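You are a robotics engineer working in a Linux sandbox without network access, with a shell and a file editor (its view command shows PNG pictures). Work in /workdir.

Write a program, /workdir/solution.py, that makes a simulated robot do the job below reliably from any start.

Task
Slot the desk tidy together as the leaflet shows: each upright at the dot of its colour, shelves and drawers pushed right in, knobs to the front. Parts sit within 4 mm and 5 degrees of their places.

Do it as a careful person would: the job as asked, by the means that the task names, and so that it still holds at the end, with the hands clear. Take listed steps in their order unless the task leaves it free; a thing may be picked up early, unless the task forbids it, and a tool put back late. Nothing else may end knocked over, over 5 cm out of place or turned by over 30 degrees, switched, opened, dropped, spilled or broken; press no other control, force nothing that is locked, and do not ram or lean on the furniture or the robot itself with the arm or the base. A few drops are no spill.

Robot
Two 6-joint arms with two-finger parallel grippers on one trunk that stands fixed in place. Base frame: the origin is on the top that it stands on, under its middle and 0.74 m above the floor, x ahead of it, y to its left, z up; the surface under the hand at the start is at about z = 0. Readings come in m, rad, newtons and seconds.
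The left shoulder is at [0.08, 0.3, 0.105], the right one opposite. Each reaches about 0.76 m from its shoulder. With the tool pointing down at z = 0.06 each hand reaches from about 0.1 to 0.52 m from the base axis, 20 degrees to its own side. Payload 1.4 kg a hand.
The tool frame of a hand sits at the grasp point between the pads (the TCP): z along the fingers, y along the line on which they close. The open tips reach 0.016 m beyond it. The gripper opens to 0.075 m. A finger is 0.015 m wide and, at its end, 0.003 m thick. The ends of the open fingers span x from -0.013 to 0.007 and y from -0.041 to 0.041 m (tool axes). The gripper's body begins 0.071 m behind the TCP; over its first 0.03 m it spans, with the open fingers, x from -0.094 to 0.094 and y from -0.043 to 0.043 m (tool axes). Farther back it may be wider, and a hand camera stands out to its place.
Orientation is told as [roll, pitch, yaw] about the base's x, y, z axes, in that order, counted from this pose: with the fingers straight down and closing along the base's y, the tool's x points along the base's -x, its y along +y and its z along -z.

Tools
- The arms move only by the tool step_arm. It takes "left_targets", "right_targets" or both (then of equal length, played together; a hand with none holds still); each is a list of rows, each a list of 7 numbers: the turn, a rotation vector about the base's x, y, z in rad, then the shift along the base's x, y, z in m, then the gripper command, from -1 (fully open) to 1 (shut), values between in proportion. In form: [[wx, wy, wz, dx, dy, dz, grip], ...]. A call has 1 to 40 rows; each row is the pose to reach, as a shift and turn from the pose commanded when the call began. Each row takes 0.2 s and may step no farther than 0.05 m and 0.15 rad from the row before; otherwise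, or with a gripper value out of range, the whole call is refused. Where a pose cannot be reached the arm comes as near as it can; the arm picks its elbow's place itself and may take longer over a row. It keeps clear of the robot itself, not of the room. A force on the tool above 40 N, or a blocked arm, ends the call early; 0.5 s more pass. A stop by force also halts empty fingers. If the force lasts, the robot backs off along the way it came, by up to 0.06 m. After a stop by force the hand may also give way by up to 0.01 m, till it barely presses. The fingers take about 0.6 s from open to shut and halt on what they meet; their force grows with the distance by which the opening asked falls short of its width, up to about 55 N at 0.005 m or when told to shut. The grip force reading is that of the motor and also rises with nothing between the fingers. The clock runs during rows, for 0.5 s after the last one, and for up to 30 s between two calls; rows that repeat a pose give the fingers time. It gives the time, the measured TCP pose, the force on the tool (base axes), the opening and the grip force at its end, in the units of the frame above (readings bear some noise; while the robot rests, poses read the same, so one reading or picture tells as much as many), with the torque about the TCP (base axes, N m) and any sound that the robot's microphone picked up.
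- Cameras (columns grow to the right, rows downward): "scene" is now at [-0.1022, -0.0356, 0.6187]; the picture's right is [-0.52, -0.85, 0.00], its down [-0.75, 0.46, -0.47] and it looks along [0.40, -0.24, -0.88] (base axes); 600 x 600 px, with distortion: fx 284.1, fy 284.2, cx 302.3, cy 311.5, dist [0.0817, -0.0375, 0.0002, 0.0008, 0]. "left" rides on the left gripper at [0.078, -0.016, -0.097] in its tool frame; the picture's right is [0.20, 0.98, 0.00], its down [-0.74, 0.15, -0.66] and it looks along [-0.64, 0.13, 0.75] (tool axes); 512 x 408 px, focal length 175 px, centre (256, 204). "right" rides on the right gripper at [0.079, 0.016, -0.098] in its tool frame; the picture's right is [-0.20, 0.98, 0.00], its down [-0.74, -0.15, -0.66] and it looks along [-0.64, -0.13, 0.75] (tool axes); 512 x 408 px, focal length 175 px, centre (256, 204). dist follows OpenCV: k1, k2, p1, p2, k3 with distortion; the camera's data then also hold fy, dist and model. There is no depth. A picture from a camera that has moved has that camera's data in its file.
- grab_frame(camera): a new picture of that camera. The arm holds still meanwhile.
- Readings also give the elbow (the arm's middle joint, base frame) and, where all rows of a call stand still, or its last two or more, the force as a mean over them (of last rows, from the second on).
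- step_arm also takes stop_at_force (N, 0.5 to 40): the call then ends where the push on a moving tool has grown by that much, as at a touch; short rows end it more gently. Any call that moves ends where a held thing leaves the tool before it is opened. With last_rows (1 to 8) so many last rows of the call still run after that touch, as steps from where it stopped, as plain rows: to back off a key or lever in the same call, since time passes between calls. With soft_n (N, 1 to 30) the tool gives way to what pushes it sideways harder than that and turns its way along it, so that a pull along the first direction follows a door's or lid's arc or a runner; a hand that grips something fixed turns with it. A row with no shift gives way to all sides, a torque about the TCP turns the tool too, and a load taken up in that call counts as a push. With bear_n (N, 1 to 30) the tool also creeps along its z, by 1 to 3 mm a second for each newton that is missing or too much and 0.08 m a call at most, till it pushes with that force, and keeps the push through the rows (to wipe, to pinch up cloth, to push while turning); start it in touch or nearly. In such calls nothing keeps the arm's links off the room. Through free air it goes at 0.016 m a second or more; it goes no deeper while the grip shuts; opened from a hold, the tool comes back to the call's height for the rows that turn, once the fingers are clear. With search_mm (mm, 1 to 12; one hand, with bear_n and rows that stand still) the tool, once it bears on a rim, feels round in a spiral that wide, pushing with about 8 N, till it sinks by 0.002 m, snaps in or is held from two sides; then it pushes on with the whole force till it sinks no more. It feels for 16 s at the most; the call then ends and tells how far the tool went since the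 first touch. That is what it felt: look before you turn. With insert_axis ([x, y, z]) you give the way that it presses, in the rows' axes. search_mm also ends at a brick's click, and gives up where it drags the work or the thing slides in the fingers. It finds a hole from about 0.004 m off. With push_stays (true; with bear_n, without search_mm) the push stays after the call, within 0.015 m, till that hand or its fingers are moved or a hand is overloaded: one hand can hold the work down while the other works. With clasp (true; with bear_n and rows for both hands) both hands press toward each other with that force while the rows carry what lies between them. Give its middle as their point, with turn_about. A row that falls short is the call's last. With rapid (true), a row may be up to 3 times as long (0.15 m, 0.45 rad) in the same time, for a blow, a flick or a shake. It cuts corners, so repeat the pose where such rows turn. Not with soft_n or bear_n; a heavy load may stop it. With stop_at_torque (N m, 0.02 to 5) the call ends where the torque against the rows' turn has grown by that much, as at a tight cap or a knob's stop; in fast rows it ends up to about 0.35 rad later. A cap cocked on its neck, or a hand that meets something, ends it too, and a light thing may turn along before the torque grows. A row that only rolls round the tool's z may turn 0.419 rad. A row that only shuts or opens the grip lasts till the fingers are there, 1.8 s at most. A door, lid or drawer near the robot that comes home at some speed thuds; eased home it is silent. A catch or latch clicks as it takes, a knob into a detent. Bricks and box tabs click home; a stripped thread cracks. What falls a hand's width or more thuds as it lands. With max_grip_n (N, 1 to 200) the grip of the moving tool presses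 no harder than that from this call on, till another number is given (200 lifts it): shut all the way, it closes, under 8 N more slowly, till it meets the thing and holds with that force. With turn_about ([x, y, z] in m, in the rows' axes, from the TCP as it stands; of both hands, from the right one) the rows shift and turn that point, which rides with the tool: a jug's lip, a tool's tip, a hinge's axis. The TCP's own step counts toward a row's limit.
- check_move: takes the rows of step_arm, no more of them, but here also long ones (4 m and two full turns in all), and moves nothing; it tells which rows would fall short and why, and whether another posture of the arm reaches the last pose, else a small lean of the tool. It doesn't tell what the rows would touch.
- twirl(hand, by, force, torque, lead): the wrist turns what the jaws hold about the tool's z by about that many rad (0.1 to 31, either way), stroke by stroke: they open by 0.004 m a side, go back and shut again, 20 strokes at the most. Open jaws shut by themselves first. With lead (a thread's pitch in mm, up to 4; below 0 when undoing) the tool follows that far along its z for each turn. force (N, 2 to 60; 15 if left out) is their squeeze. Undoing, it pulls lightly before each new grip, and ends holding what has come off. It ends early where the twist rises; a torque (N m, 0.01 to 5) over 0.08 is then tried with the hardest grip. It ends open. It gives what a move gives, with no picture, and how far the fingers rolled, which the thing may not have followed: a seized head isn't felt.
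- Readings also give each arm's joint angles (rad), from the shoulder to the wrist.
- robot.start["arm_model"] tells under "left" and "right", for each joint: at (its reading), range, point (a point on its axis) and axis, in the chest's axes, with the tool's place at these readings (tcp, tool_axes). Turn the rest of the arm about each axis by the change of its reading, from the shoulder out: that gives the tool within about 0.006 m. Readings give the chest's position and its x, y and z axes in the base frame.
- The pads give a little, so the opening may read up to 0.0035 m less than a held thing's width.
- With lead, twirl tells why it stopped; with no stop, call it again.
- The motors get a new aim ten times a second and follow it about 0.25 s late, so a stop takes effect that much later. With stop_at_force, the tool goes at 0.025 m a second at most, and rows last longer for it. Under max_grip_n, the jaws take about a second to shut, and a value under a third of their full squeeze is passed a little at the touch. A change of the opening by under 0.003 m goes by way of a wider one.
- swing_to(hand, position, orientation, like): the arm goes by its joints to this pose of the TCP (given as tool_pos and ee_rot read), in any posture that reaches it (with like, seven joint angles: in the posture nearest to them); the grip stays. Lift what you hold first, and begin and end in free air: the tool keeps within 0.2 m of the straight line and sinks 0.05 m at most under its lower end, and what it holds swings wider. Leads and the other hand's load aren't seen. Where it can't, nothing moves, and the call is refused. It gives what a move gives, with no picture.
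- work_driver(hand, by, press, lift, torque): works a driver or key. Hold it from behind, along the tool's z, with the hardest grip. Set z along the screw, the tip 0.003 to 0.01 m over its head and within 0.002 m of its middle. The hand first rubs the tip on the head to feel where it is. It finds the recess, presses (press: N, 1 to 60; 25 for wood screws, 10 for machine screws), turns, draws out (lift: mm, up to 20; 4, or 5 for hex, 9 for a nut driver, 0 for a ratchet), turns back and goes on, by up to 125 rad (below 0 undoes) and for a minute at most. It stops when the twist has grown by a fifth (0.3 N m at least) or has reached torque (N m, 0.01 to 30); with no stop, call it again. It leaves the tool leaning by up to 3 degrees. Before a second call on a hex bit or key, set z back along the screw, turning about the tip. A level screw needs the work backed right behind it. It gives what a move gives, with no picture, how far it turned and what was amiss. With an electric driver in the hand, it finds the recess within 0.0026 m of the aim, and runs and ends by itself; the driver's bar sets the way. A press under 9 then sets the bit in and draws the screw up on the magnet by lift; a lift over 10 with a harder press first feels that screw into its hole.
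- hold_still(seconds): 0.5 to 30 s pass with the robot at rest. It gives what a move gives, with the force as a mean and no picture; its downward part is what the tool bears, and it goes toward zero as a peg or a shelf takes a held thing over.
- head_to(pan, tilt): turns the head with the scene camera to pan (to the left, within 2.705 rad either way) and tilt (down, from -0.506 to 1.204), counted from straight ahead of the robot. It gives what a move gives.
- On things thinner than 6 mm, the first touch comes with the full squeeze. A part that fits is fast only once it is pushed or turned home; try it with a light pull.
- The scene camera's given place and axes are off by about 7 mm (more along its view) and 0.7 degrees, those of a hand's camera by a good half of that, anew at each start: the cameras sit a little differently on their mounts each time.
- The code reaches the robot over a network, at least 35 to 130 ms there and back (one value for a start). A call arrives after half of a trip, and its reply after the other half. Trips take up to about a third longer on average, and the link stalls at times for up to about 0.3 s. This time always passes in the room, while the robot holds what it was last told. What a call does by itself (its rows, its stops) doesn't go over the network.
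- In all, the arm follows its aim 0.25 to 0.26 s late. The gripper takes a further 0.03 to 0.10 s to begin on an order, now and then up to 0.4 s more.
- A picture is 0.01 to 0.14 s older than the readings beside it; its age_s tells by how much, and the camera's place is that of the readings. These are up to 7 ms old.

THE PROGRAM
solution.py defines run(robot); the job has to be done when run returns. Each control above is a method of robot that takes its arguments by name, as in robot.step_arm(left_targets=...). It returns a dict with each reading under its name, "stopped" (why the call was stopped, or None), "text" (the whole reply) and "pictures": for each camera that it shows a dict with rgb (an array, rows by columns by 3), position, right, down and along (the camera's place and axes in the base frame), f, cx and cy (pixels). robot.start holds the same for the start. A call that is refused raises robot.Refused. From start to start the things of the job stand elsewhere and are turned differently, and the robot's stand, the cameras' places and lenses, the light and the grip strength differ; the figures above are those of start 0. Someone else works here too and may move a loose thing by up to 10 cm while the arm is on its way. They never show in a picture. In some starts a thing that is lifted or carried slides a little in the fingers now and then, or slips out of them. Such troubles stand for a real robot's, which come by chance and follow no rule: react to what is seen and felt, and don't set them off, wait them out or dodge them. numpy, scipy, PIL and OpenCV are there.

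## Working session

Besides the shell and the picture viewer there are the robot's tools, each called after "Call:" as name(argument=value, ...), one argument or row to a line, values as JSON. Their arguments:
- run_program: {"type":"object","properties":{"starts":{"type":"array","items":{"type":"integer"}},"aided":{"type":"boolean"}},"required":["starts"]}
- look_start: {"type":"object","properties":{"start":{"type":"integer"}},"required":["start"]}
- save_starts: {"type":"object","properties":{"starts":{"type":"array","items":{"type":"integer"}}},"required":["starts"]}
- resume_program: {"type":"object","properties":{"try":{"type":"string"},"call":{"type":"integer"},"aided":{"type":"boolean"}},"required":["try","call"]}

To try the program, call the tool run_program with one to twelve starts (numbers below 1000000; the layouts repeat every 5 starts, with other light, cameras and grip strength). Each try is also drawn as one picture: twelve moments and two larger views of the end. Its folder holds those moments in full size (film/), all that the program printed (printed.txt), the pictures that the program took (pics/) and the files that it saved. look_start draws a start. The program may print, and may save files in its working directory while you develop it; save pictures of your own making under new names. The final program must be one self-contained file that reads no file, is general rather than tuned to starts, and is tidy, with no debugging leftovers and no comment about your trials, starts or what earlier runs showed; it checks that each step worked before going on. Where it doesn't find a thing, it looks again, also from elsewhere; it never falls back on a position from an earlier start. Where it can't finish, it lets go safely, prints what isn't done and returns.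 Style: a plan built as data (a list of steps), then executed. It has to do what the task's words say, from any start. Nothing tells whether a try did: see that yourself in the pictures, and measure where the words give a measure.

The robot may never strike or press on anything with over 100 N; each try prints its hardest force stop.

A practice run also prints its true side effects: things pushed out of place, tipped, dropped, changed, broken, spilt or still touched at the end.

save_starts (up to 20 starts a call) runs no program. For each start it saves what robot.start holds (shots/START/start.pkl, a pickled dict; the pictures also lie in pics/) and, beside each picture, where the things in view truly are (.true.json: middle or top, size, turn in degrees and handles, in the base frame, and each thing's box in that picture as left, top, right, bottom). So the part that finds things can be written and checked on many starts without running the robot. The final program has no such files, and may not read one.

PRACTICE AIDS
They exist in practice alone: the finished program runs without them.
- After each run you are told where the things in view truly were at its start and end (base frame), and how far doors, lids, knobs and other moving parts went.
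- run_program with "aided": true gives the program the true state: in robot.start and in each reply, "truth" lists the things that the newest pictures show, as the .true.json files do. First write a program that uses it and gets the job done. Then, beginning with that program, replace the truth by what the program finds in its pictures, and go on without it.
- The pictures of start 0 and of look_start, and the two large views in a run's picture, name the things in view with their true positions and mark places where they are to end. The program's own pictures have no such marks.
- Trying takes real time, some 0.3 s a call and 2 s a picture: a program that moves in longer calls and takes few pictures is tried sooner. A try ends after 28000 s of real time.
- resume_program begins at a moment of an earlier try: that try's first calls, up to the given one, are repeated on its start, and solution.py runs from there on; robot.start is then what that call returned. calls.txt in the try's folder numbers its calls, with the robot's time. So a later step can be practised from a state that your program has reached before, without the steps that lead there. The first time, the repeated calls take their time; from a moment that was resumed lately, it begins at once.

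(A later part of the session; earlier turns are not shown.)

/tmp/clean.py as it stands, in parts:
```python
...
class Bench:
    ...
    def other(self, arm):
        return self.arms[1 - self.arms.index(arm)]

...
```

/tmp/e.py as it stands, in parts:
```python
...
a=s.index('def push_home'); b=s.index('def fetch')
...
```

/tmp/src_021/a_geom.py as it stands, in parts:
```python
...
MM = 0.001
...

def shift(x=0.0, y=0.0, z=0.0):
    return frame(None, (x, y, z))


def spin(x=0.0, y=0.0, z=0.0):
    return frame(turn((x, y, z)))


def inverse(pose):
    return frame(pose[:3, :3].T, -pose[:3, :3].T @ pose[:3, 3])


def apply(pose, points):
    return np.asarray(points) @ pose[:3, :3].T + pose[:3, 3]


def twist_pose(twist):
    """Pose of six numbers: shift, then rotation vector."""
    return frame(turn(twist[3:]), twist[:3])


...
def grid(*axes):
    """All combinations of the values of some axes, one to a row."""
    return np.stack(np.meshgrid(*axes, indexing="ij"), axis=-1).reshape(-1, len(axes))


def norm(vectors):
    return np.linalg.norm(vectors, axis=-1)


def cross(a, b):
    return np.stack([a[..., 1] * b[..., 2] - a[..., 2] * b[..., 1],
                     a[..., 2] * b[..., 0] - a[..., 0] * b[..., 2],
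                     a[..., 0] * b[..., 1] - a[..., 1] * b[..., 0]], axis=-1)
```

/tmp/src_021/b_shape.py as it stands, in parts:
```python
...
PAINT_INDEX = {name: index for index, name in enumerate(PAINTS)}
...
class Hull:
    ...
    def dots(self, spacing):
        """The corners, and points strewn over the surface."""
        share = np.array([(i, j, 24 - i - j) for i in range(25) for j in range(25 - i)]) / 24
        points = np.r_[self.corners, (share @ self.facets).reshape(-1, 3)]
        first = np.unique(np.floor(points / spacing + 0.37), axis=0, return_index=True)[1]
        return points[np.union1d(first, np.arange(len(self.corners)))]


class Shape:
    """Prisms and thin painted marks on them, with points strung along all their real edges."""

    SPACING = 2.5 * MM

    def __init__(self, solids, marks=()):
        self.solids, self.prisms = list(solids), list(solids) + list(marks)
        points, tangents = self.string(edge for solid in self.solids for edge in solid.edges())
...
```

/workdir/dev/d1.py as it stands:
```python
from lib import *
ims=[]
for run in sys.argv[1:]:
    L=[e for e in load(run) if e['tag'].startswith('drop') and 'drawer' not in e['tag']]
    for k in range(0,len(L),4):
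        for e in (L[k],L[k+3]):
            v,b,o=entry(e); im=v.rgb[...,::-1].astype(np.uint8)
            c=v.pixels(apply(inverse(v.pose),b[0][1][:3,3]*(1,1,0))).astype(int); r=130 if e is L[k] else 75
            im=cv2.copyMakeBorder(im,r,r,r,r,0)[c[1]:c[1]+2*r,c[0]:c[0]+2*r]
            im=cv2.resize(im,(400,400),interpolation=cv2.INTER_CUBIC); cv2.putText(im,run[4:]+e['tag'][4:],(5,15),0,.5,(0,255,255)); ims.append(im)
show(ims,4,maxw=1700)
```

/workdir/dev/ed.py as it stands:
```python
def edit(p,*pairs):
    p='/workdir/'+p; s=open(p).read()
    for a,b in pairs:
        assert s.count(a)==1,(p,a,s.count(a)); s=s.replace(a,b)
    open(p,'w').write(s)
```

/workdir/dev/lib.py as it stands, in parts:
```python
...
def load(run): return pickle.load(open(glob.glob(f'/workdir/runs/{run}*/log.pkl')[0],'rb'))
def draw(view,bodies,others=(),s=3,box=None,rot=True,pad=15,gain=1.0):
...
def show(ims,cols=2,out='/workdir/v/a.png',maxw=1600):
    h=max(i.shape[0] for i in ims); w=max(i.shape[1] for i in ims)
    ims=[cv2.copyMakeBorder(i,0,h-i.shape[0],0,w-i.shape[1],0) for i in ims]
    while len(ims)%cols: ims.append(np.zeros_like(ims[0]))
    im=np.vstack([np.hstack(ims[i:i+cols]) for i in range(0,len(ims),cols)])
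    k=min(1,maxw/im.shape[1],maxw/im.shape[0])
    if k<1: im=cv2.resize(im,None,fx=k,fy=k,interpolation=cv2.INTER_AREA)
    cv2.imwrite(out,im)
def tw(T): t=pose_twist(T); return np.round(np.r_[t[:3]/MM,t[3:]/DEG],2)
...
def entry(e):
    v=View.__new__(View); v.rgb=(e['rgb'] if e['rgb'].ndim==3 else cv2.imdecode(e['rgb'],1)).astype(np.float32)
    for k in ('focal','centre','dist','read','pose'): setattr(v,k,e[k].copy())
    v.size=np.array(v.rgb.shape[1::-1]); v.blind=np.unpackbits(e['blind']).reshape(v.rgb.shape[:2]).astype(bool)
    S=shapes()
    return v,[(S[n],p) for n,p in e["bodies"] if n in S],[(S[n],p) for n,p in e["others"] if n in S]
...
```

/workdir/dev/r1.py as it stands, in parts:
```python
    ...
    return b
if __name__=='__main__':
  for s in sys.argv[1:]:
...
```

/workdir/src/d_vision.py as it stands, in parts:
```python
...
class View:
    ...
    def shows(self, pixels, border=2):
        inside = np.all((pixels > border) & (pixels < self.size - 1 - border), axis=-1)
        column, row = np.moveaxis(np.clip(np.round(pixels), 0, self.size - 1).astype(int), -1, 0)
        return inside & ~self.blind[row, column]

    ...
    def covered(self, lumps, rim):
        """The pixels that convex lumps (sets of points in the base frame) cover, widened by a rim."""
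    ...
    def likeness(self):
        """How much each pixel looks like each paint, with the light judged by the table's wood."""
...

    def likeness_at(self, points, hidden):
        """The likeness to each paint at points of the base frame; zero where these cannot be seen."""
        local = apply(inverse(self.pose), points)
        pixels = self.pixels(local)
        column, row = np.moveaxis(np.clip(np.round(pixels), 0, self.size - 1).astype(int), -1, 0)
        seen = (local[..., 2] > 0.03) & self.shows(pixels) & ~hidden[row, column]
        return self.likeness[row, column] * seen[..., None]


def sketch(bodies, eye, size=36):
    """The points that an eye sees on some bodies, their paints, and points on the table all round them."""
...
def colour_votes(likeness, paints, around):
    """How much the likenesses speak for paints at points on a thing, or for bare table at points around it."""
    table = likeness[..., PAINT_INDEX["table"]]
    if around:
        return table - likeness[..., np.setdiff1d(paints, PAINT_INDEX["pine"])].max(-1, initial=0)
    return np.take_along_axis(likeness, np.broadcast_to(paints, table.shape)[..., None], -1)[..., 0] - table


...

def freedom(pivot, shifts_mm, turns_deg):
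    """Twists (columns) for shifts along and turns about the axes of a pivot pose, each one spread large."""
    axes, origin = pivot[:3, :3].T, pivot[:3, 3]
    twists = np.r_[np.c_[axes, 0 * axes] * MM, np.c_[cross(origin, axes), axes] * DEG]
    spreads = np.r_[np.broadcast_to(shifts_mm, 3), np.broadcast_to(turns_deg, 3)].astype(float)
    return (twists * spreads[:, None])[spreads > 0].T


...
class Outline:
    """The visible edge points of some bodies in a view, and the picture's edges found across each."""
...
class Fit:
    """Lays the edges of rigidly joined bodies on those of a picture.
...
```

Call:
run_program(
  starts=[2,3,4,6,0],
)

```text
start 2: the program crashed; ended at 73 s after 24 calls; force stops 0; side effects: none; picture: runs/024_start2/film.png
truly, at the start (base frame, m): desk tidy base middle [0.248, 0.089, 0.01], turned -84.0 degrees; red-dot upright middle [0.199, -0.124, 0.077], turned -88.0 degrees; yellow-dot upright middle [0.202, -0.2, 0.077], turned -88.0 degrees; green-dot upright middle [0.197, -0.086, 0.077], turned -88.0 degrees; blue-dot upright middle [0.2, -0.162, 0.077], turned -88.0 degrees; back board middle [0.452, 0.361, 0.065], turned -94.0 degrees; panda rail middle [0.416, 0.364, 0.039], turned -94.0 degrees; lemon panel middle [0.38, 0.366, 0.042], turned -94.0 degrees; small shelf board middle [0.232, 0.453, 0.017], turned -85.0 degrees; small shelf board middle [0.24, 0.366, 0.017], turned -85.0 degrees; small shelf board middle [0.248, 0.278, 0.017], turned -85.0 degrees; pink mini drawer middle [0.224, -0.276, 0.018], turned -92.0 degrees; green mini drawer middle [0.199, -0.367, 0.018], turned -89.0 degrees; purple mini drawer middle [0.362, -0.252, 0.018], turned -83.0 degrees; long board holder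 middle [0.416, 0.364, 0.01], turned -94.0 degrees; shelf rest middle [0.24, 0.366, 0.007], turned -85.0 degrees
truly, at the end (base frame, m): desk tidy base middle [0.298, 0.099, 0.01], turned -72.0 degrees; red-dot upright middle [0.199, -0.124, 0.077], turned -88.0 degrees; yellow-dot upright middle [0.202, -0.2, 0.077], turned -88.0 degrees; green-dot upright middle [0.197, -0.086, 0.077], turned -88.0 degrees; blue-dot upright middle [0.2, -0.162, 0.077], turned -88.0 degrees; back board middle [0.452, 0.361, 0.065], turned -94.0 degrees; panda rail middle [0.416, 0.364, 0.039], turned -94.0 degrees; lemon panel middle [0.38, 0.366, 0.042], turned -94.0 degrees; small shelf board middle [0.232, 0.453, 0.017], turned -85.0 degrees; small shelf board middle [0.24, 0.366, 0.017], turned -85.0 degrees; small shelf board middle [0.248, 0.278, 0.017], turned -85.0 degrees; pink mini drawer middle [0.224, -0.276, 0.018], turned -92.0 degrees; green mini drawer middle [0.199, -0.367, 0.018], turned -89.0 degrees; purple mini drawer middle [0.362, -0.252, 0.018], turned -83.0 degrees; short board holder middle [0.202, -0.143, 0.01], turned -88.0 degrees; shelf rest middle [0.24, 0.366, 0.007], turned -85.0 degrees
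Traceback (most recent call last):
  File "solution.py", line 2629, in run
    survey(b, None); place_base(b, None)
                     ~~~~~~~~~~^^^^^^^^^
  File "solution.py", line 2129, in place_base
    set_down(bench, None, pose)
    ~~~~~~~~^^^^^^^^^^^^^^^^^^^
  File "solution.py", line 2108, in set_down
    bench.reach(arm, tool(z=hold.kind.lift))
    ~~~~~~~~~~~^^^^^^^^^^^^^^^^^^^^^^^^^^^^^
  File "solution.py", line 1393, in reach
    self.travel(arm, arm.solve(arm.link.eased(pose)))
    ~~~~~~~~~~~^^^^^^^^^^^^^^^^^^^^^^^^^^^^^^^^^^^^^^
  File "solution.py", line 1380, in travel
    arm.move(path)
    ~~~~~~~~^^^^^^
  File "solution.py", line 2617, in move
    if FAR_AT[0] is None: return _move(arm, path)
                                 ~~~~~^^^^^^^^^^^
  File "solution.py", line 1121, in move
    raise Trouble(f"the {self.hand} arm was stopped on its way")
<run_path>.Trouble: the left arm was stopped on its way

start 3: the program ran to its end; ended at 319 s after 148 calls; force stops 0; side effects: none; picture: runs/024_start3/film.png
truly, at the start (base frame, m): desk tidy base middle [0.247, 0.114, 0.01], turned -91.0 degrees; red-dot upright middle [0.227, -0.102, 0.077], turned -73.0 degrees; yellow-dot upright middle [0.249, -0.175, 0.077], turned -73.0 degrees; green-dot upright middle [0.216, -0.065, 0.077], turned -73.0 degrees; blue-dot upright middle [0.238, -0.138, 0.077], turned -73.0 degrees; back board middle [0.457, 0.387, 0.065], turned -90.0 degrees; panda rail middle [0.421, 0.387, 0.039], turned -90.0 degrees; lemon panel middle [0.385, 0.387, 0.042], turned -90.0 degrees; small shelf board middle [0.203, 0.491, 0.017], turned -77.0 degrees; small shelf board middle [0.223, 0.405, 0.017], turned -77.0 degrees; small shelf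 board middle [0.244, 0.32, 0.017], turned -77.0 degrees; pink mini drawer middle [0.22, -0.269, 0.018], turned -87.0 degrees; green mini drawer middle [0.197, -0.368, 0.018], turned -118.0 degrees; purple mini drawer middle [0.405, -0.18, 0.018], turned -102.0 degrees; long board holder middle [0.421, 0.387, 0.01], turned -90.0 degrees; shelf rest middle [0.223, 0.405, 0.007], turned -77.0 degrees
truly, at the end (base frame, m): desk tidy base middle [0.324, 0.159, 0.01], turned -37.0 degrees; red-dot upright middle [0.238, -0.088, 0.091], turned -71.0 degrees; yellow-dot upright middle [0.33, -0.131, 0.018], turned 17.0 degrees; green-dot upright middle [0.216, -0.065, 0.077], turned -73.0 degrees; blue-dot upright middle [0.237, -0.138, 0.077], turned -73.0 degrees; back board middle [0.465, 0.374, 0.039], turned -93.0 degrees; panda rail middle [0.419, 0.388, 0.039], turned -90.0 degrees; lemon panel middle [0.384, 0.387, 0.042], turned -90.0 degrees; small shelf board middle [0.289, 0.429, 0.013], turned -74.0 degrees; small shelf board middle [0.234, 0.409, 0.021], turned -78.0 degrees; small shelf board middle [0.244, 0.32, 0.017], turned -77.0 degrees; pink mini drawer middle [0.22, -0.269, 0.018], turned -87.0 degrees; green mini drawer middle [0.197, -0.368, 0.018], turned -118.0 degrees; purple mini drawer middle [0.415, -0.186, 0.018], turned -99.0 degrees

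start 4: the program ran to its end; ended at 334 s after 155 calls; force stops 0; side effects: none; picture: runs/024_start4/film.png
truly, at the start (base frame, m): desk tidy base middle [0.259, 0.105, 0.01], turned -112.0 degrees; red-dot upright middle [0.136, -0.113, 0.077], turned -68.0 degrees; yellow-dot upright middle [0.164, -0.184, 0.077], turned -68.0 degrees; green-dot upright middle [0.122, -0.078, 0.077], turned -68.0 degrees; blue-dot upright middle [0.15, -0.148, 0.077], turned -68.0 degrees; back board middle [0.42, 0.413, 0.065], turned -75.0 degrees; panda rail middle [0.386, 0.404, 0.039], turned -75.0 degrees; lemon panel middle [0.351, 0.395, 0.042], turned -75.0 degrees; small shelf board middle [0.209, 0.471, 0.017], turned -101.0 degrees; small shelf board middle [0.192, 0.385, 0.017], turned -101.0 degrees; small shelf board middle [0.175, 0.298, 0.017], turned -101.0 degrees; pink mini drawer middle [0.237, -0.275, 0.018], turned -94.0 degrees; green mini drawer middle [0.254, -0.379, 0.018], turned -55.0 degrees; purple mini drawer middle [0.48, -0.176, 0.018], turned -73.0 degrees; long board holder middle [0.386, 0.404, 0.01], turned -75.0 degrees; desk tidy leaflet middle [0.61, 0.181, 0.133], turned -86.0 degrees
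truly, at the end (base frame, m): desk tidy base middle [0.325, 0.08, 0.01], turned -75.0 degrees; red-dot upright middle [0.135, -0.112, 0.077], turned -68.0 degrees; yellow-dot upright middle [0.299, -0.145, 0.005], turned -61.0 degrees; green-dot upright middle [0.121, -0.077, 0.077], turned -68.0 degrees; blue-dot upright middle [0.298, -0.019, 0.025], turned -167.0 degrees; back board middle [0.453, 0.305, 0.023], turned -88.0 degrees; panda rail middle [0.405, 0.359, 0.06], turned -76.0 degrees; lemon panel middle [0.35, 0.395, 0.042], turned -76.0 degrees; small shelf board middle [0.273, 0.566, 0.003], turned 93.0 degrees; small shelf board middle [0.192, 0.385, 0.017], turned -101.0 degrees; small shelf board middle [0.175, 0.298, 0.017], turned -101.0 degrees; pink mini drawer middle [0.238, -0.278, 0.018], turned -91.0 degrees; green mini drawer middle [0.254, -0.379, 0.018], turned -55.0 degrees; purple mini drawer middle [0.48, -0.176, 0.018], turned -73.0 degrees

start 6: the program ran to its end; ended at 409 s after 181 calls; force stops 0; side effects: none; picture: runs/024_start6/film.png
truly, at the start (base frame, m): desk tidy base middle [0.297, 0.102, 0.01], turned -74.0 degrees; red-dot upright middle [0.307, -0.114, 0.077], turned -65.0 degrees; yellow-dot upright middle [0.34, -0.183, 0.077], turned -65.0 degrees; green-dot upright middle [0.292, -0.08, 0.077], turned -65.0 degrees; blue-dot upright middle [0.323, -0.149, 0.077], turned -65.0 degrees; back board middle [0.423, 0.403, 0.065], turned -89.0 degrees; panda rail middle [0.387, 0.402, 0.039], turned -89.0 degrees; lemon panel middle [0.351, 0.402, 0.042], turned -89.0 degrees; small shelf board middle [0.163, 0.462, 0.017], turned -69.0 degrees; small shelf board middle [0.194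, 0.38, 0.017], turned -69.0 degrees; small shelf board middle [0.225, 0.297, 0.017], turned -69.0 degrees; pink mini drawer middle [0.205, -0.274, 0.018], turned -92.0 degrees; green mini drawer middle [0.276, -0.393, 0.018], turned -54.0 degrees; purple mini drawer middle [0.416, -0.303, 0.018], turned -103.0 degrees; long board holder middle [0.387, 0.402, 0.01], turned -89.0 degrees; short board holder middle [0.318, -0.13, 0.01], turned -65.0 degrees
truly, at the end (base frame, m): desk tidy base middle [0.312, 0.107, 0.01], turned -60.0 degrees; red-dot upright middle [0.307, -0.114, 0.077], turned -65.0 degrees; yellow-dot upright middle [0.405, -0.07, 0.015], turned 8.0 degrees; green-dot upright middle [0.313, -0.03, 0.071], turned -63.0 degrees; blue-dot upright middle [0.323, -0.149, 0.077], turned -65.0 degrees; back board middle [0.524, 0.357, 0.003], turned -82.0 degrees; panda rail middle [0.351, 0.235, 0.012], turned -35.0 degrees; lemon panel middle [0.351, 0.402, 0.042], turned -89.0 degrees; small shelf board middle [0.176, 0.519, 0.013], turned -81.0 degrees; small shelf board middle [0.194, 0.38, 0.017], turned -69.0 degrees; small shelf board middle [0.215, 0.293, 0.02], turned -71.0 degrees; pink mini drawer middle [0.205, -0.274, 0.018], turned -92.0 degrees; green mini drawer middle [0.276, -0.393, 0.018], turned -54.0 degrees; purple mini drawer middle [0.491, -0.293, 0.018], turned -132.0 degrees

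start 0: the program ran to its end; ended at 430 s after 203 calls; force stops 0; side effects: none; picture: runs/024_start0/film.png
truly, at the start (base frame, m): desk tidy base middle [0.257, -0.309, 0.01], turned -95.0 degrees; red-dot upright middle [0.324, -0.507, 0.077], turned -90.0 degrees; yellow-dot upright middle [0.324, -0.583, 0.077], turned -90.0 degrees; green-dot upright middle [0.324, -0.468, 0.077], turned -90.0 degrees; blue-dot upright middle [0.324, -0.545, 0.077], turned -90.0 degrees; back board middle [0.456, -0.064, 0.065], turned -93.0 degrees; panda rail middle [0.42, -0.063, 0.039], turned -93.0 degrees; lemon panel middle [0.384, -0.061, 0.042], turned -93.0 degrees; small shelf board middle [0.134, 0.071, 0.017], turned -65.0 degrees; small shelf board middle [0.171, -0.009, 0.017], turned -65.0 degrees; small shelf board middle [0.209, -0.088, 0.017], turned -65.0 degrees; pink mini drawer middle [0.18, -0.607, 0.018], turned -117.0 degrees; green mini drawer middle [0.194, -0.76, 0.018], turned -120.0 degrees; purple mini drawer middle [0.452, -0.693, 0.018], turned -85.0 degrees; short board holder middle [0.327, -0.526, 0.01], turned -90.0 degrees; long board holder middle [0.42, -0.063, 0.01], turned -93.0 degrees
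truly, at the end (base frame, m): desk tidy base middle [0.329, -0.365, 0.01], turned -173.0 degrees; red-dot upright middle [0.323, -0.512, 0.077], turned -90.0 degrees; yellow-dot upright middle [0.544, -0.776, 0.005], turned -179.0 degrees; green-dot upright middle [0.296, -0.416, 0.091], turned -131.0 degrees; blue-dot upright middle [0.324, -0.55, 0.077], turned -90.0 degrees; back board middle [0.375, -0.201, 0.042], turned -138.0 degrees; panda rail middle [0.42, -0.062, 0.046], turned -93.0 degrees; lemon panel middle [0.384, -0.061, 0.042], turned -93.0 degrees; small shelf board middle [0.134, 0.071, 0.017], turned -65.0 degrees; small shelf board middle [0.171, -0.009, 0.017], turned -65.0 degrees; small shelf board middle [0.241, -0.101, 0.017], turned -84.0 degrees; pink mini drawer middle [0.18, -0.607, 0.018], turned -117.0 degrees; purple mini drawer middle [0.442, -0.698, 0.018], turned -97.0 degrees
```

```bash
cd /workdir/dev && sed -i "s/and 'drawer' not in e\['tag'\]/and 'drawer' not in e['tag'] and 'shelf' not in e['tag']/; s/r=130 if e is L\[k\] else 75/r=170 if e is L[k] else 100/; s/(400,400)/(300,300)/; s/show(ims,4,maxw=1700)/show(ims,6,maxw=1800)/" d1.py && python3 d1.py 024_start3 024_start4 024_start6 024_start0; grep -h -E "DROP|TROUBLE|left the" ../runs/024_*/debug.txt | cut -c1-120
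```

```text
 189.5 DROP yellow upright 0.12 [ 436.24 -629.77  103.4    -0.76  -21.61 -101.65]
 237.0 DROP back board 0.09 [ 465.1  -140.5    39.06    0.36   -0.33 -104.31]
 278.5 TROUBLE the panda rail does not show in the hand
 330.2 DROP purple drawer 0.07 [ 442.53 -696.75   95.32   -1.44   -1.06  -99.36]
 372.4 DROP shelf 3 0.04 [ 241.9  -101.66   44.73   -0.66    1.3   -84.23]
 416.2 DROP green upright 0.08 [ 296.51 -418.45   41.93   -0.76    0.82 -130.69]
  73.0 NOTE stopped in row 9 (left hand): the held thing left the tool; the commanded pose is now the measured one ["lef
 116.7 DROP yellow upright 0.14 [ 315.26 -162.34  185.21   28.34   -6.65  -80.01]
 164.8 DROP back board 0.14 [463.82 355.16 159.7   14.73 -15.1  -66.17]
 249.9 DROP shelf 1 0.18 [273.48 424.5   97.35  -7.17   0.46 -68.24]
 299.1 DROP red upright 0.05 [243.03 -85.58  79.15   2.58   0.28 -72.08]
 119.4 DROP yellow upright 0.15 [ 234.92 -204.23  188.75   30.42   -8.17  -82.69]
 177.6 DROP back board 0.11 [456.9  327.64  58.11   5.71  -4.35 -75.46]
 224.9 DROP panda rail 0.06 [406.97 354.7   55.9    4.12  -0.34 -75.87]
 273.8 DROP shelf 1 0.15 [ 278.17  522.49  174.21   30.71    9.18 -101.63]
 317.6 DROP blue upright 0.06 [ 201.77 -119.1    58.99    3.96   -1.07  -68.58]
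 140.7 DROP yellow upright 0.08 [ 404.98 -164.46  101.39    9.73  -12.17  -60.88]
 184.9 DROP back board 0.08 [463.   335.91  67.98   5.44  -8.59 -82.38]
 231.1 DROP panda rail 0.19 [396.05 262.83 116.33   6.55  -1.67 -72.72]
 273.2 DROP purple drawer 0.1 [ 476.93 -296.48   92.89   11.67   -7.47 -103.63]
 316.8 DROP shelf 1 0.09 [179.82 518.84 110.28  17.49   8.42 -72.26]
 363.2 DROP green upright 0.08 [321.5  -18.98  46.44  -0.59   1.71 -63.37]
```

View /workdir/v/a.png

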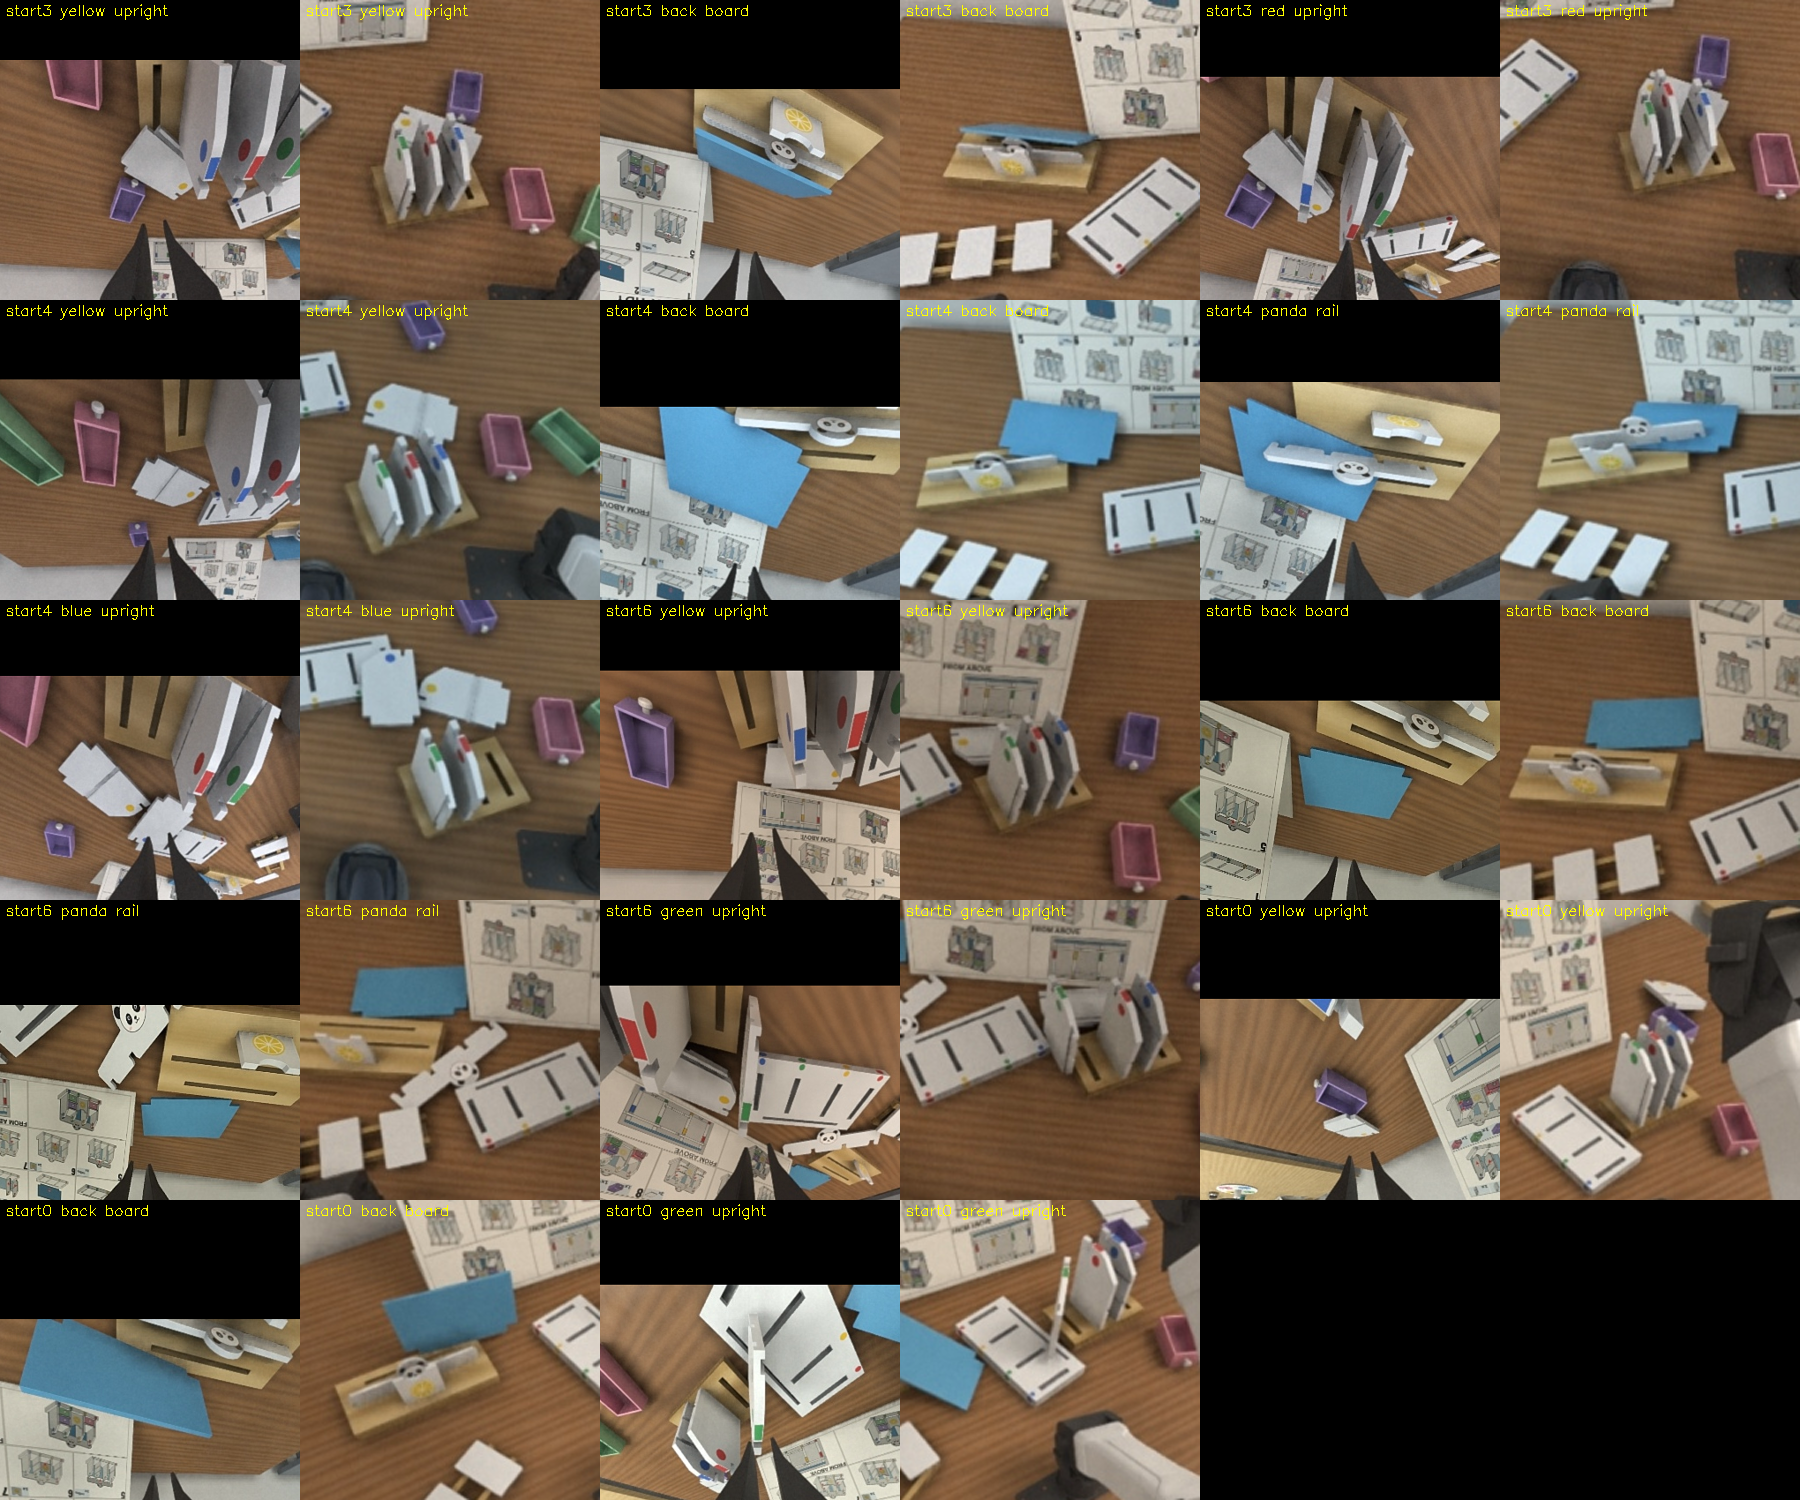

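```bash
cd /workdir && cp -r src /tmp/src_022 && cat > dev/p_tmp.py <<'EOF'
from ed import edit
edit('src/a_geom.py',
('''def shift(x=0.0''','''def frames(rotations, origins):
    """Many poses at once."""
    poses = np.tile(np.eye(4), (len(origins), 1, 1))
    poses[:, :3, :3], poses[:, :3, 3] = rotations, origins
    return poses


def shift(x=0.0'''),
('''def apply(pose, points):
    return np.asarray(points) @ pose[:3, :3].T + pose[:3, 3]
''','''def apply(pose, points):
    return np.asarray(points) @ pose[:3, :3].T + pose[:3, 3]


def apply_each(poses, points):
    """The points under each of many poses."""
    return points @ poses[:, :3, :3].transpose(0, 2, 1) + poses[:, None, :3, 3]
'''))
edit('src/b_shape.py',
('''        return points[np.union1d(first, np.arange(len(self.corners)))]
''','''        return points[np.union1d(first, np.arange(len(self.corners)))]

    def patches(self, count):
        """Points that each stand for an equal share of the surface, and the normals there."""
        normals = cross(self.facets[:, 1] - self.facets[:, 0], self.facets[:, 2] - self.facets[:, 0])
        chosen = np.searchsorted(np.cumsum(norm(normals)), (np.arange(count) + 0.5) / count * norm(normals).sum())
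        u, v = np.outer((0.7549, 0.5698), np.arange(count)) % 1
        shares = np.c_[np.minimum(u, v), np.abs(u - v), 1 - np.maximum(u, v)]
        return np.einsum("nk,nkc->nc", shares, self.facets[chosen]), (normals / norm(normals)[:, None])[chosen]
'''))
edit('src/d_vision.py',
('''    def likeness_at(self, points, hidden):
        """The likeness to each paint at points of the base frame; zero where these cannot be seen."""
        local = apply(inverse(self.pose), points)
        pixels = self.pixels(local)
        column, row = np.moveaxis(np.clip(np.round(pixels), 0, self.size - 1).astype(int), -1, 0)
        seen = (local[..., 2] > 0.03) & self.shows(pixels) & ~hidden[row, column]
        return self.likeness[row, column] * seen[..., None]
''','''    def read_off(self, layers, points, hidden):
        """The values of some layers of this picture at points of the base frame; zero where these cannot be seen."""
        local = apply(inverse(self.pose), points)
        pixels = self.pixels(local)
        column, row = np.moveaxis(np.clip(np.round(pixels), 0, self.size - 1).astype(int), -1, 0)
        seen = (local[..., 2] > 0.03) & self.shows(pixels) & ~hidden[row, column]
        return layers[row, column] * seen[..., None]

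    def likeness_at(self, points, hidden):
        return self.read_off(self.likeness, points, hidden)
'''),
('''def freedom(pivot,''','''class Silhouette:
    """Tells for many poses how well a shape would cover what shows in its paints, among other bodies, in some views."""

    def __init__(self, views, shape, others):
        self.shape, self.sheets = shape, []
        own, ground = [prism.paint for prism in shape.prisms], [PAINT_INDEX["table"], PAINT_INDEX["pine"]]
        high = [apply(pose, other.hull.corners) for other, pose in others if other.prisms[0].paint not in ground]
        for view in views:
            votes = view.likeness[..., np.unique(own)].max(-1) - view.likeness[..., ground].max(-1) - 0.2
            self.sheets.append((view, votes[..., None], view.covered(high, 2)))

    def votes(self, points):
        return np.array([view.read_off(votes, points, hidden)[..., 0] for view, votes, hidden in self.sheets])

    def merit(self, poses, count):
        dots, normals = self.shape.hull.patches(count)
        points, normals = apply_each(poses, dots), normals @ poses[:, :3, :3].transpose(0, 2, 1)
        rays = np.array([points - view.pose[:3, 3] for view, _, _ in self.sheets])
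        facing = np.abs(np.sum(rays * normals, axis=-1)) / norm(rays)
        lowest = apply_each(poses, self.shape.hull.corners)[..., 2].min(1)
        return np.mean(facing * self.votes(points), axis=(0, 2)) - 5 * np.abs(lowest - np.clip(lowest, 0, 0.02))

    def refined(self, poses, spreads, kept):
        """The best of some poses and of others drawn ever closer round them."""
        random, middle = np.random.default_rng(0), self.shape.middle
        for spread in spreads:
            steps = spread * random.normal(size=(len(poses), 15, 6)).reshape(-1, 6)
            moves = frames(Rotation.from_rotvec(steps[:, 3:] / norm(middle - self.shape.bounds[0])).as_matrix(), steps[:, :3])
            poses = np.r_[poses, np.repeat(poses, 15, axis=0) @ shift(*middle) @ moves @ shift(*-middle)]
            poses = poses[np.argsort(-self.merit(poses, 150))[:kept]]
        return poses

    def likely_poses(self, area):
        """The best poses over an area of the table (two corners), with the shape also turned over in each way."""
        random, count, middle = np.random.default_rng(0), 20000, self.shape.middle
        spots = grid(*[np.arange(low, high, 0.008) for low, high in zip(*area)], np.arange(0.005, 0.1, 0.01))
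        chance = np.maximum(self.votes(spots).mean(0), 0.01) ** 4
        poses = frames(Rotation.random(count, random_state=0).as_matrix(),
                       random.choice(spots, count, p=chance / chance.sum())) @ shift(*-middle)
        lowest = apply_each(poses, self.shape.hull.corners)[..., 2].min(1)
        poses[:, 2, 3] += np.clip(lowest, 0, 0.02) - lowest
        poses = self.refined(poses[np.argsort(-self.merit(poses, 40))[:200]], (0.01, 0.006), 100)
        for _ in range(3):
            for flip in (0 * X, X, Y, Z):
                start = poses[:1] @ shift(*middle) @ spin(*np.pi * flip) @ shift(*-middle)
                yield self.refined(start, (0.006, 0.004, 0.002, 0.001), 8)[0]
            corners = np.sort(apply_each(poses, grid(*self.shape.bounds.T)), axis=1)
            poses = poses[np.argsort(np.abs(corners - corners[0]).mean((1, 2)) < 0.008, kind="stable")]


def freedom(pivot,'''))
EOF
cd dev && python3 p_tmp.py && cat > d2.py <<'EOF'
from lib import *
def locate_fallen(views,shape,others,area,verbose=False):
    S=Silhouette(views,shape,others); found=[]
    for pose in S.likely_poses(area):
        qs=[];ws=[]; m0=S.merit(pose[None],150)[0]
        order=sorted(views[:3],key=lambda v:Outline(v,[(shape,pose)],others,2).count)
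        p=pose
        for v in order[1:]:
            pivot=p@shift(*shape.middle); ppm=MM*v.focal[0]/norm(v.pose[:3,3]-pivot[:3,3])
            f=Fit(v,[(shape,p)],freedom(pivot,4,4),others,round(4+10*ppm))
            pts,paints,_=sketch([(shape,f.motion@p)],v.pose[:3,3])
            col=colour_votes(v.likeness_at(pts,v.blind),paints,False).mean()
            qs.append((f.quality,f.count,col))
            if f.quality>0.45: p=f.motion@p
        q=np.array(qs); found.append((q[:,0].mean()+0.5*q[:,2].mean()+m0,m0,q,p))
    found.sort(key=lambda e:-e[0])
    if verbose:
        for s,m,q,p in found: print('   ',round(s,2),round(m,2),q.round(2).tolist(),tw(p@shift(*shape.middle)))
    return found
if __name__=='__main__':
  ims=[]
  for run in sys.argv[1:]:
    run,*only=run.split('@')
    L=[e for e in load(run) if e['tag'].startswith('drop')]; extra=[]
    for k in range(0,len(L),4):
        E=[entry(e) for e in L[k:k+4]]; views=[e[0] for e in E]; shape,pose=E[0][1][0]; others=[o for o in E[0][2] if o[1][2,3]>-0.1]+extra
        t=time.time(); c=apply(pose,shape.middle)[:2]
        F=locate_fallen(views,shape,others,c+[[-0.2],[0.2]],bool(only) and only[0] in L[k]['tag']); s,m,q,p=F[0]
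        print(run,L[k]['tag'],round(time.time()-t,1),'s',round(s,2),round(m,2),q.round(2).tolist(),tw(p@shift(*shape.middle)))
        v=max(views[:3],key=lambda v:Outline(v,[(shape,p)],others,2).count)
        im=draw(v,[(shape,p)],others,s=3,rot=False,pad=25); kk=300/max(im.shape[:2]); im=cv2.resize(im,None,fx=kk,fy=kk,interpolation=cv2.INTER_AREA); cv2.putText(im,run[2:3]+run[9:]+L[k]['tag'][4:],(5,15),0,.5,(0,255,255)); ims.append(im)
        extra.append((shape,p))
  show(ims,6,maxw=1800,out=os.environ.get('OUT','/workdir/v/a.png'))
EOF
sed -i '1a import os' d2.py; export OMP_NUM_THREADS=1 OPENBLAS_NUM_THREADS=1; (OUT=/workdir/v/b.png python3 d2.py 024_start3 024_start4 024_start6 024_start0 > /tmp/b.txt 2>&1 &) ; python3 d2.py 023_start2 023_start6 023_start0; sleep 30; cat /tmp/b.txt
```

```text
023_start2 drop pink drawer 2.9 s 0.68 0.39 [[0.27, 170.0, 0.01], [0.29, 210.0, 0.02]] [ 495.49  -66.2    62.57  120.26   51.52 -120.45]
023_start2 drop purple drawer 2.8 s 0.6 0.42 [[0.17, 135.0, 0.03], [0.16, 139.0, 0.03]] [ 550.37 -172.46   52.16 -139.28   29.56  -21.83]
023_start2 drop shelf 1 2.5 s 1.96 0.56 [[0.95, 121.0, 0.98], [0.9, 133.0, 0.91]] [ 328.89  400.88   12.67   19.34   -8.1  -133.71]
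023_start2 drop shelf 2 2.5 s 1.96 0.57 [[0.94, 148.0, 0.93], [0.92, 149.0, 0.92]] [233.77 455.61  16.83   1.51  -4.08  94.74]
023_start2 drop lemon panel 2.4 s 1.46 0.57 [[0.54, 87.0, 0.85], [0.4, 110.0, 0.83]] [500.84 154.54  37.69  23.73  39.3   74.41]
023_start6 drop mint drawer 2.9 s 1.52 0.24 [[0.93, 252.0, 0.73], [0.9, 273.0, 0.74]] [ 341.22 -417.37   16.9    -0.23   -0.88  -48.82]
023_start6 drop purple drawer 2.9 s 0.8 0.41 [[0.42, 135.0, 0.01], [0.36, 131.0, 0.01]] [ 523.63 -128.49   23.63 -177.67  -12.59   -9.64]
023_start6 drop shelf 1 2.6 s 1.88 0.43 [[0.98, 140.0, 0.94], [0.99, 136.0, 0.95]] [ 175.19  520.14   12.9   124.21 -106.3    24.85]
023_start6 drop shelf 2 2.7 s 1.92 0.51 [[0.93, 125.0, 0.96], [0.93, 132.0, 0.94]] [166.41 462.19  16.65  -0.24  -0.05 104.44]
023_start6 drop lemon panel 2.4 s 1.34 0.55 [[0.44, 103.0, 0.78], [0.35, 89.0, 0.81]] [566.17 161.44  59.46 -18.39  71.95  86.02]
023_start0 drop mint drawer 2.8 s 1.28 0.11 [[0.9, 257.0, 0.42], [0.91, 307.0, 0.65]] [ 265.36 -769.43   18.75   -0.69   -0.09 -101.51]
023_start0 drop purple drawer 2.6 s 0.67 0.31 [[0.47, 110.0, 0.0], [0.25, 164.0, 0.0]] [ 716.96 -572.49   69.4   101.42   45.88   17.29]
023_start0 drop shelf 3 2.5 s 1.87 0.58 [[0.8, 153.0, 0.99], [0.84, 123.0, 0.91]] [209.79 -57.99  18.18 155.86 -89.55  -0.22]
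023_start0 drop shelf 2 2.5 s 1.76 0.39 [[0.86, 131.0, 0.97], [0.93, 134.0, 0.94]] [225.45   4.6   15.6    7.15  15.75 126.28]
023_start0 drop lemon panel 2.5 s 1.63 0.36 [[0.91, 114.0, 0.73], [0.91, 151.0, 0.71]] [348.6   76.73  12.28  80.95 -35.32  -5.3 ]
024_start3 drop yellow upright 2.9 s 1.34 0.4 [[0.58, 101.0, 0.63], [0.53, 192.0, 0.89]] [ 512.79  -30.71   77.44  -42.89  122.01 -101.17]
024_start3 drop back board 2.8 s 0.89 0.15 [[0.61, 207.0, 0.61], [0.36, 241.0, 0.43]] [464.01 374.69  31.28  52.09 -42.41 -83.2 ]
024_start3 drop shelf 1 2.3 s 1.29 0.49 [[0.38, 68.0, 0.89], [0.37, 108.0, 0.78]] [515.25 260.7   61.02  90.01  80.31  46.05]
024_start3 drop red upright 3.1 s 1.35 0.25 [[0.71, 163.0, 0.88], [0.64, 208.0, 0.79]] [ 331.6  -130.46   17.43  -49.79   88.73   54.58]
024_start4 drop yellow upright 2.8 s 1.54 0.31 [[0.86, 188.0, 0.66], [0.82, 222.0, 0.91]] [ 296.47 -148.58    2.46  -58.53   76.39   58.6 ]
024_start4 drop back board 2.5 s 1.57 0.47 [[0.74, 195.0, 0.69], [0.75, 274.0, 0.74]] [471.81 307.7   36.91  64.5   56.02  79.05]
024_start4 drop panda rail 2.6 s 1.44 0.57 [[0.46, 197.0, 0.86], [0.45, 243.0, 0.81]] [613.15 260.79  27.45  23.15  29.16  80.72]
024_start4 drop shelf 1 2.5 s 1.79 0.53 [[0.84, 128.0, 0.9], [0.74, 135.0, 0.97]] [274.09 570.93  -1.13   1.74  -4.15  91.2 ]
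024_start4 drop blue upright 3.4 s 1.39 0.15 [[0.73, 120.0, 0.84], [0.84, 147.0, 0.95]] [ 296.62  -22.66   26.93 -125.06   -6.5  -123.63]
024_start6 drop yellow upright 2.9 s 1.24 0.54 [[0.36, 198.0, 0.75], [0.29, 249.0, 0.75]] [ 501.3    37.2    76.03  -62.57   34.62 -141.12]
024_start6 drop back board 2.7 s 1.5 0.29 [[0.89, 182.0, 0.64], [0.86, 203.0, 0.7]] [525.01 361.03   3.04 -72.61  62.92 -63.63]
024_start6 drop panda rail 2.6 s 1.2 0.54 [[0.23, 189.0, 0.88], [0.22, 201.0, 0.83]] [499.19 142.44  96.76  78.18 -90.06   2.09]
024_start6 drop purple drawer 2.6 s 0.48 0.35 [[0.16, 140.0, 0.0], [0.11, 171.0, 0.0]] [ 529.74 -130.08   43.18  172.07   26.31   15.77]
024_start6 drop shelf 1 2.3 s 1.91 0.45 [[0.99, 139.0, 0.95], [0.98, 136.0, 0.94]] [176.83 523.98  11.84 -17.12  14.79  97.54]
024_start6 drop green upright 3.1 s 0.92 0.4 [[0.2, 236.0, 0.7], [0.19, 249.0, 0.64]] [438.25 -58.87  33.86  16.68  68.25 -11.87]
024_start0 drop yellow upright 3.1 s 1.1 0.43 [[0.32, 241.0, 0.68], [0.34, 292.0, 0.66]] [ 574.66 -537.13   89.74  -24.79 -152.09    3.87]
024_start0 drop back board 2.5 s 1.27 0.49 [[0.53, 212.0, 0.89], [0.29, 142.0, 0.63]] [ 517.74 -184.98   30.57   71.09  -99.84  -65.11]
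024_start0 drop purple drawer 2.6 s 0.75 0.37 [[0.36, 122.0, 0.06], [0.37, 143.0, 0.02]] [ 508.67 -740.29   33.02 -114.55  126.25  -15.53]
024_start0 drop shelf 3 2.4 s 2.05 0.61 [[0.96, 143.0, 0.97], [0.97, 129.0, 0.95]] [ 240.39 -102.81   15.89   -0.46   -0.86   95.77]
024_start0 drop green upright 3.1 s 0.86 0.35 [[0.26, 271.0, 0.56], [0.27, 339.0, 0.4]] [ 525.74 -361.59   85.64  -62.46    9.89    4.18]
```

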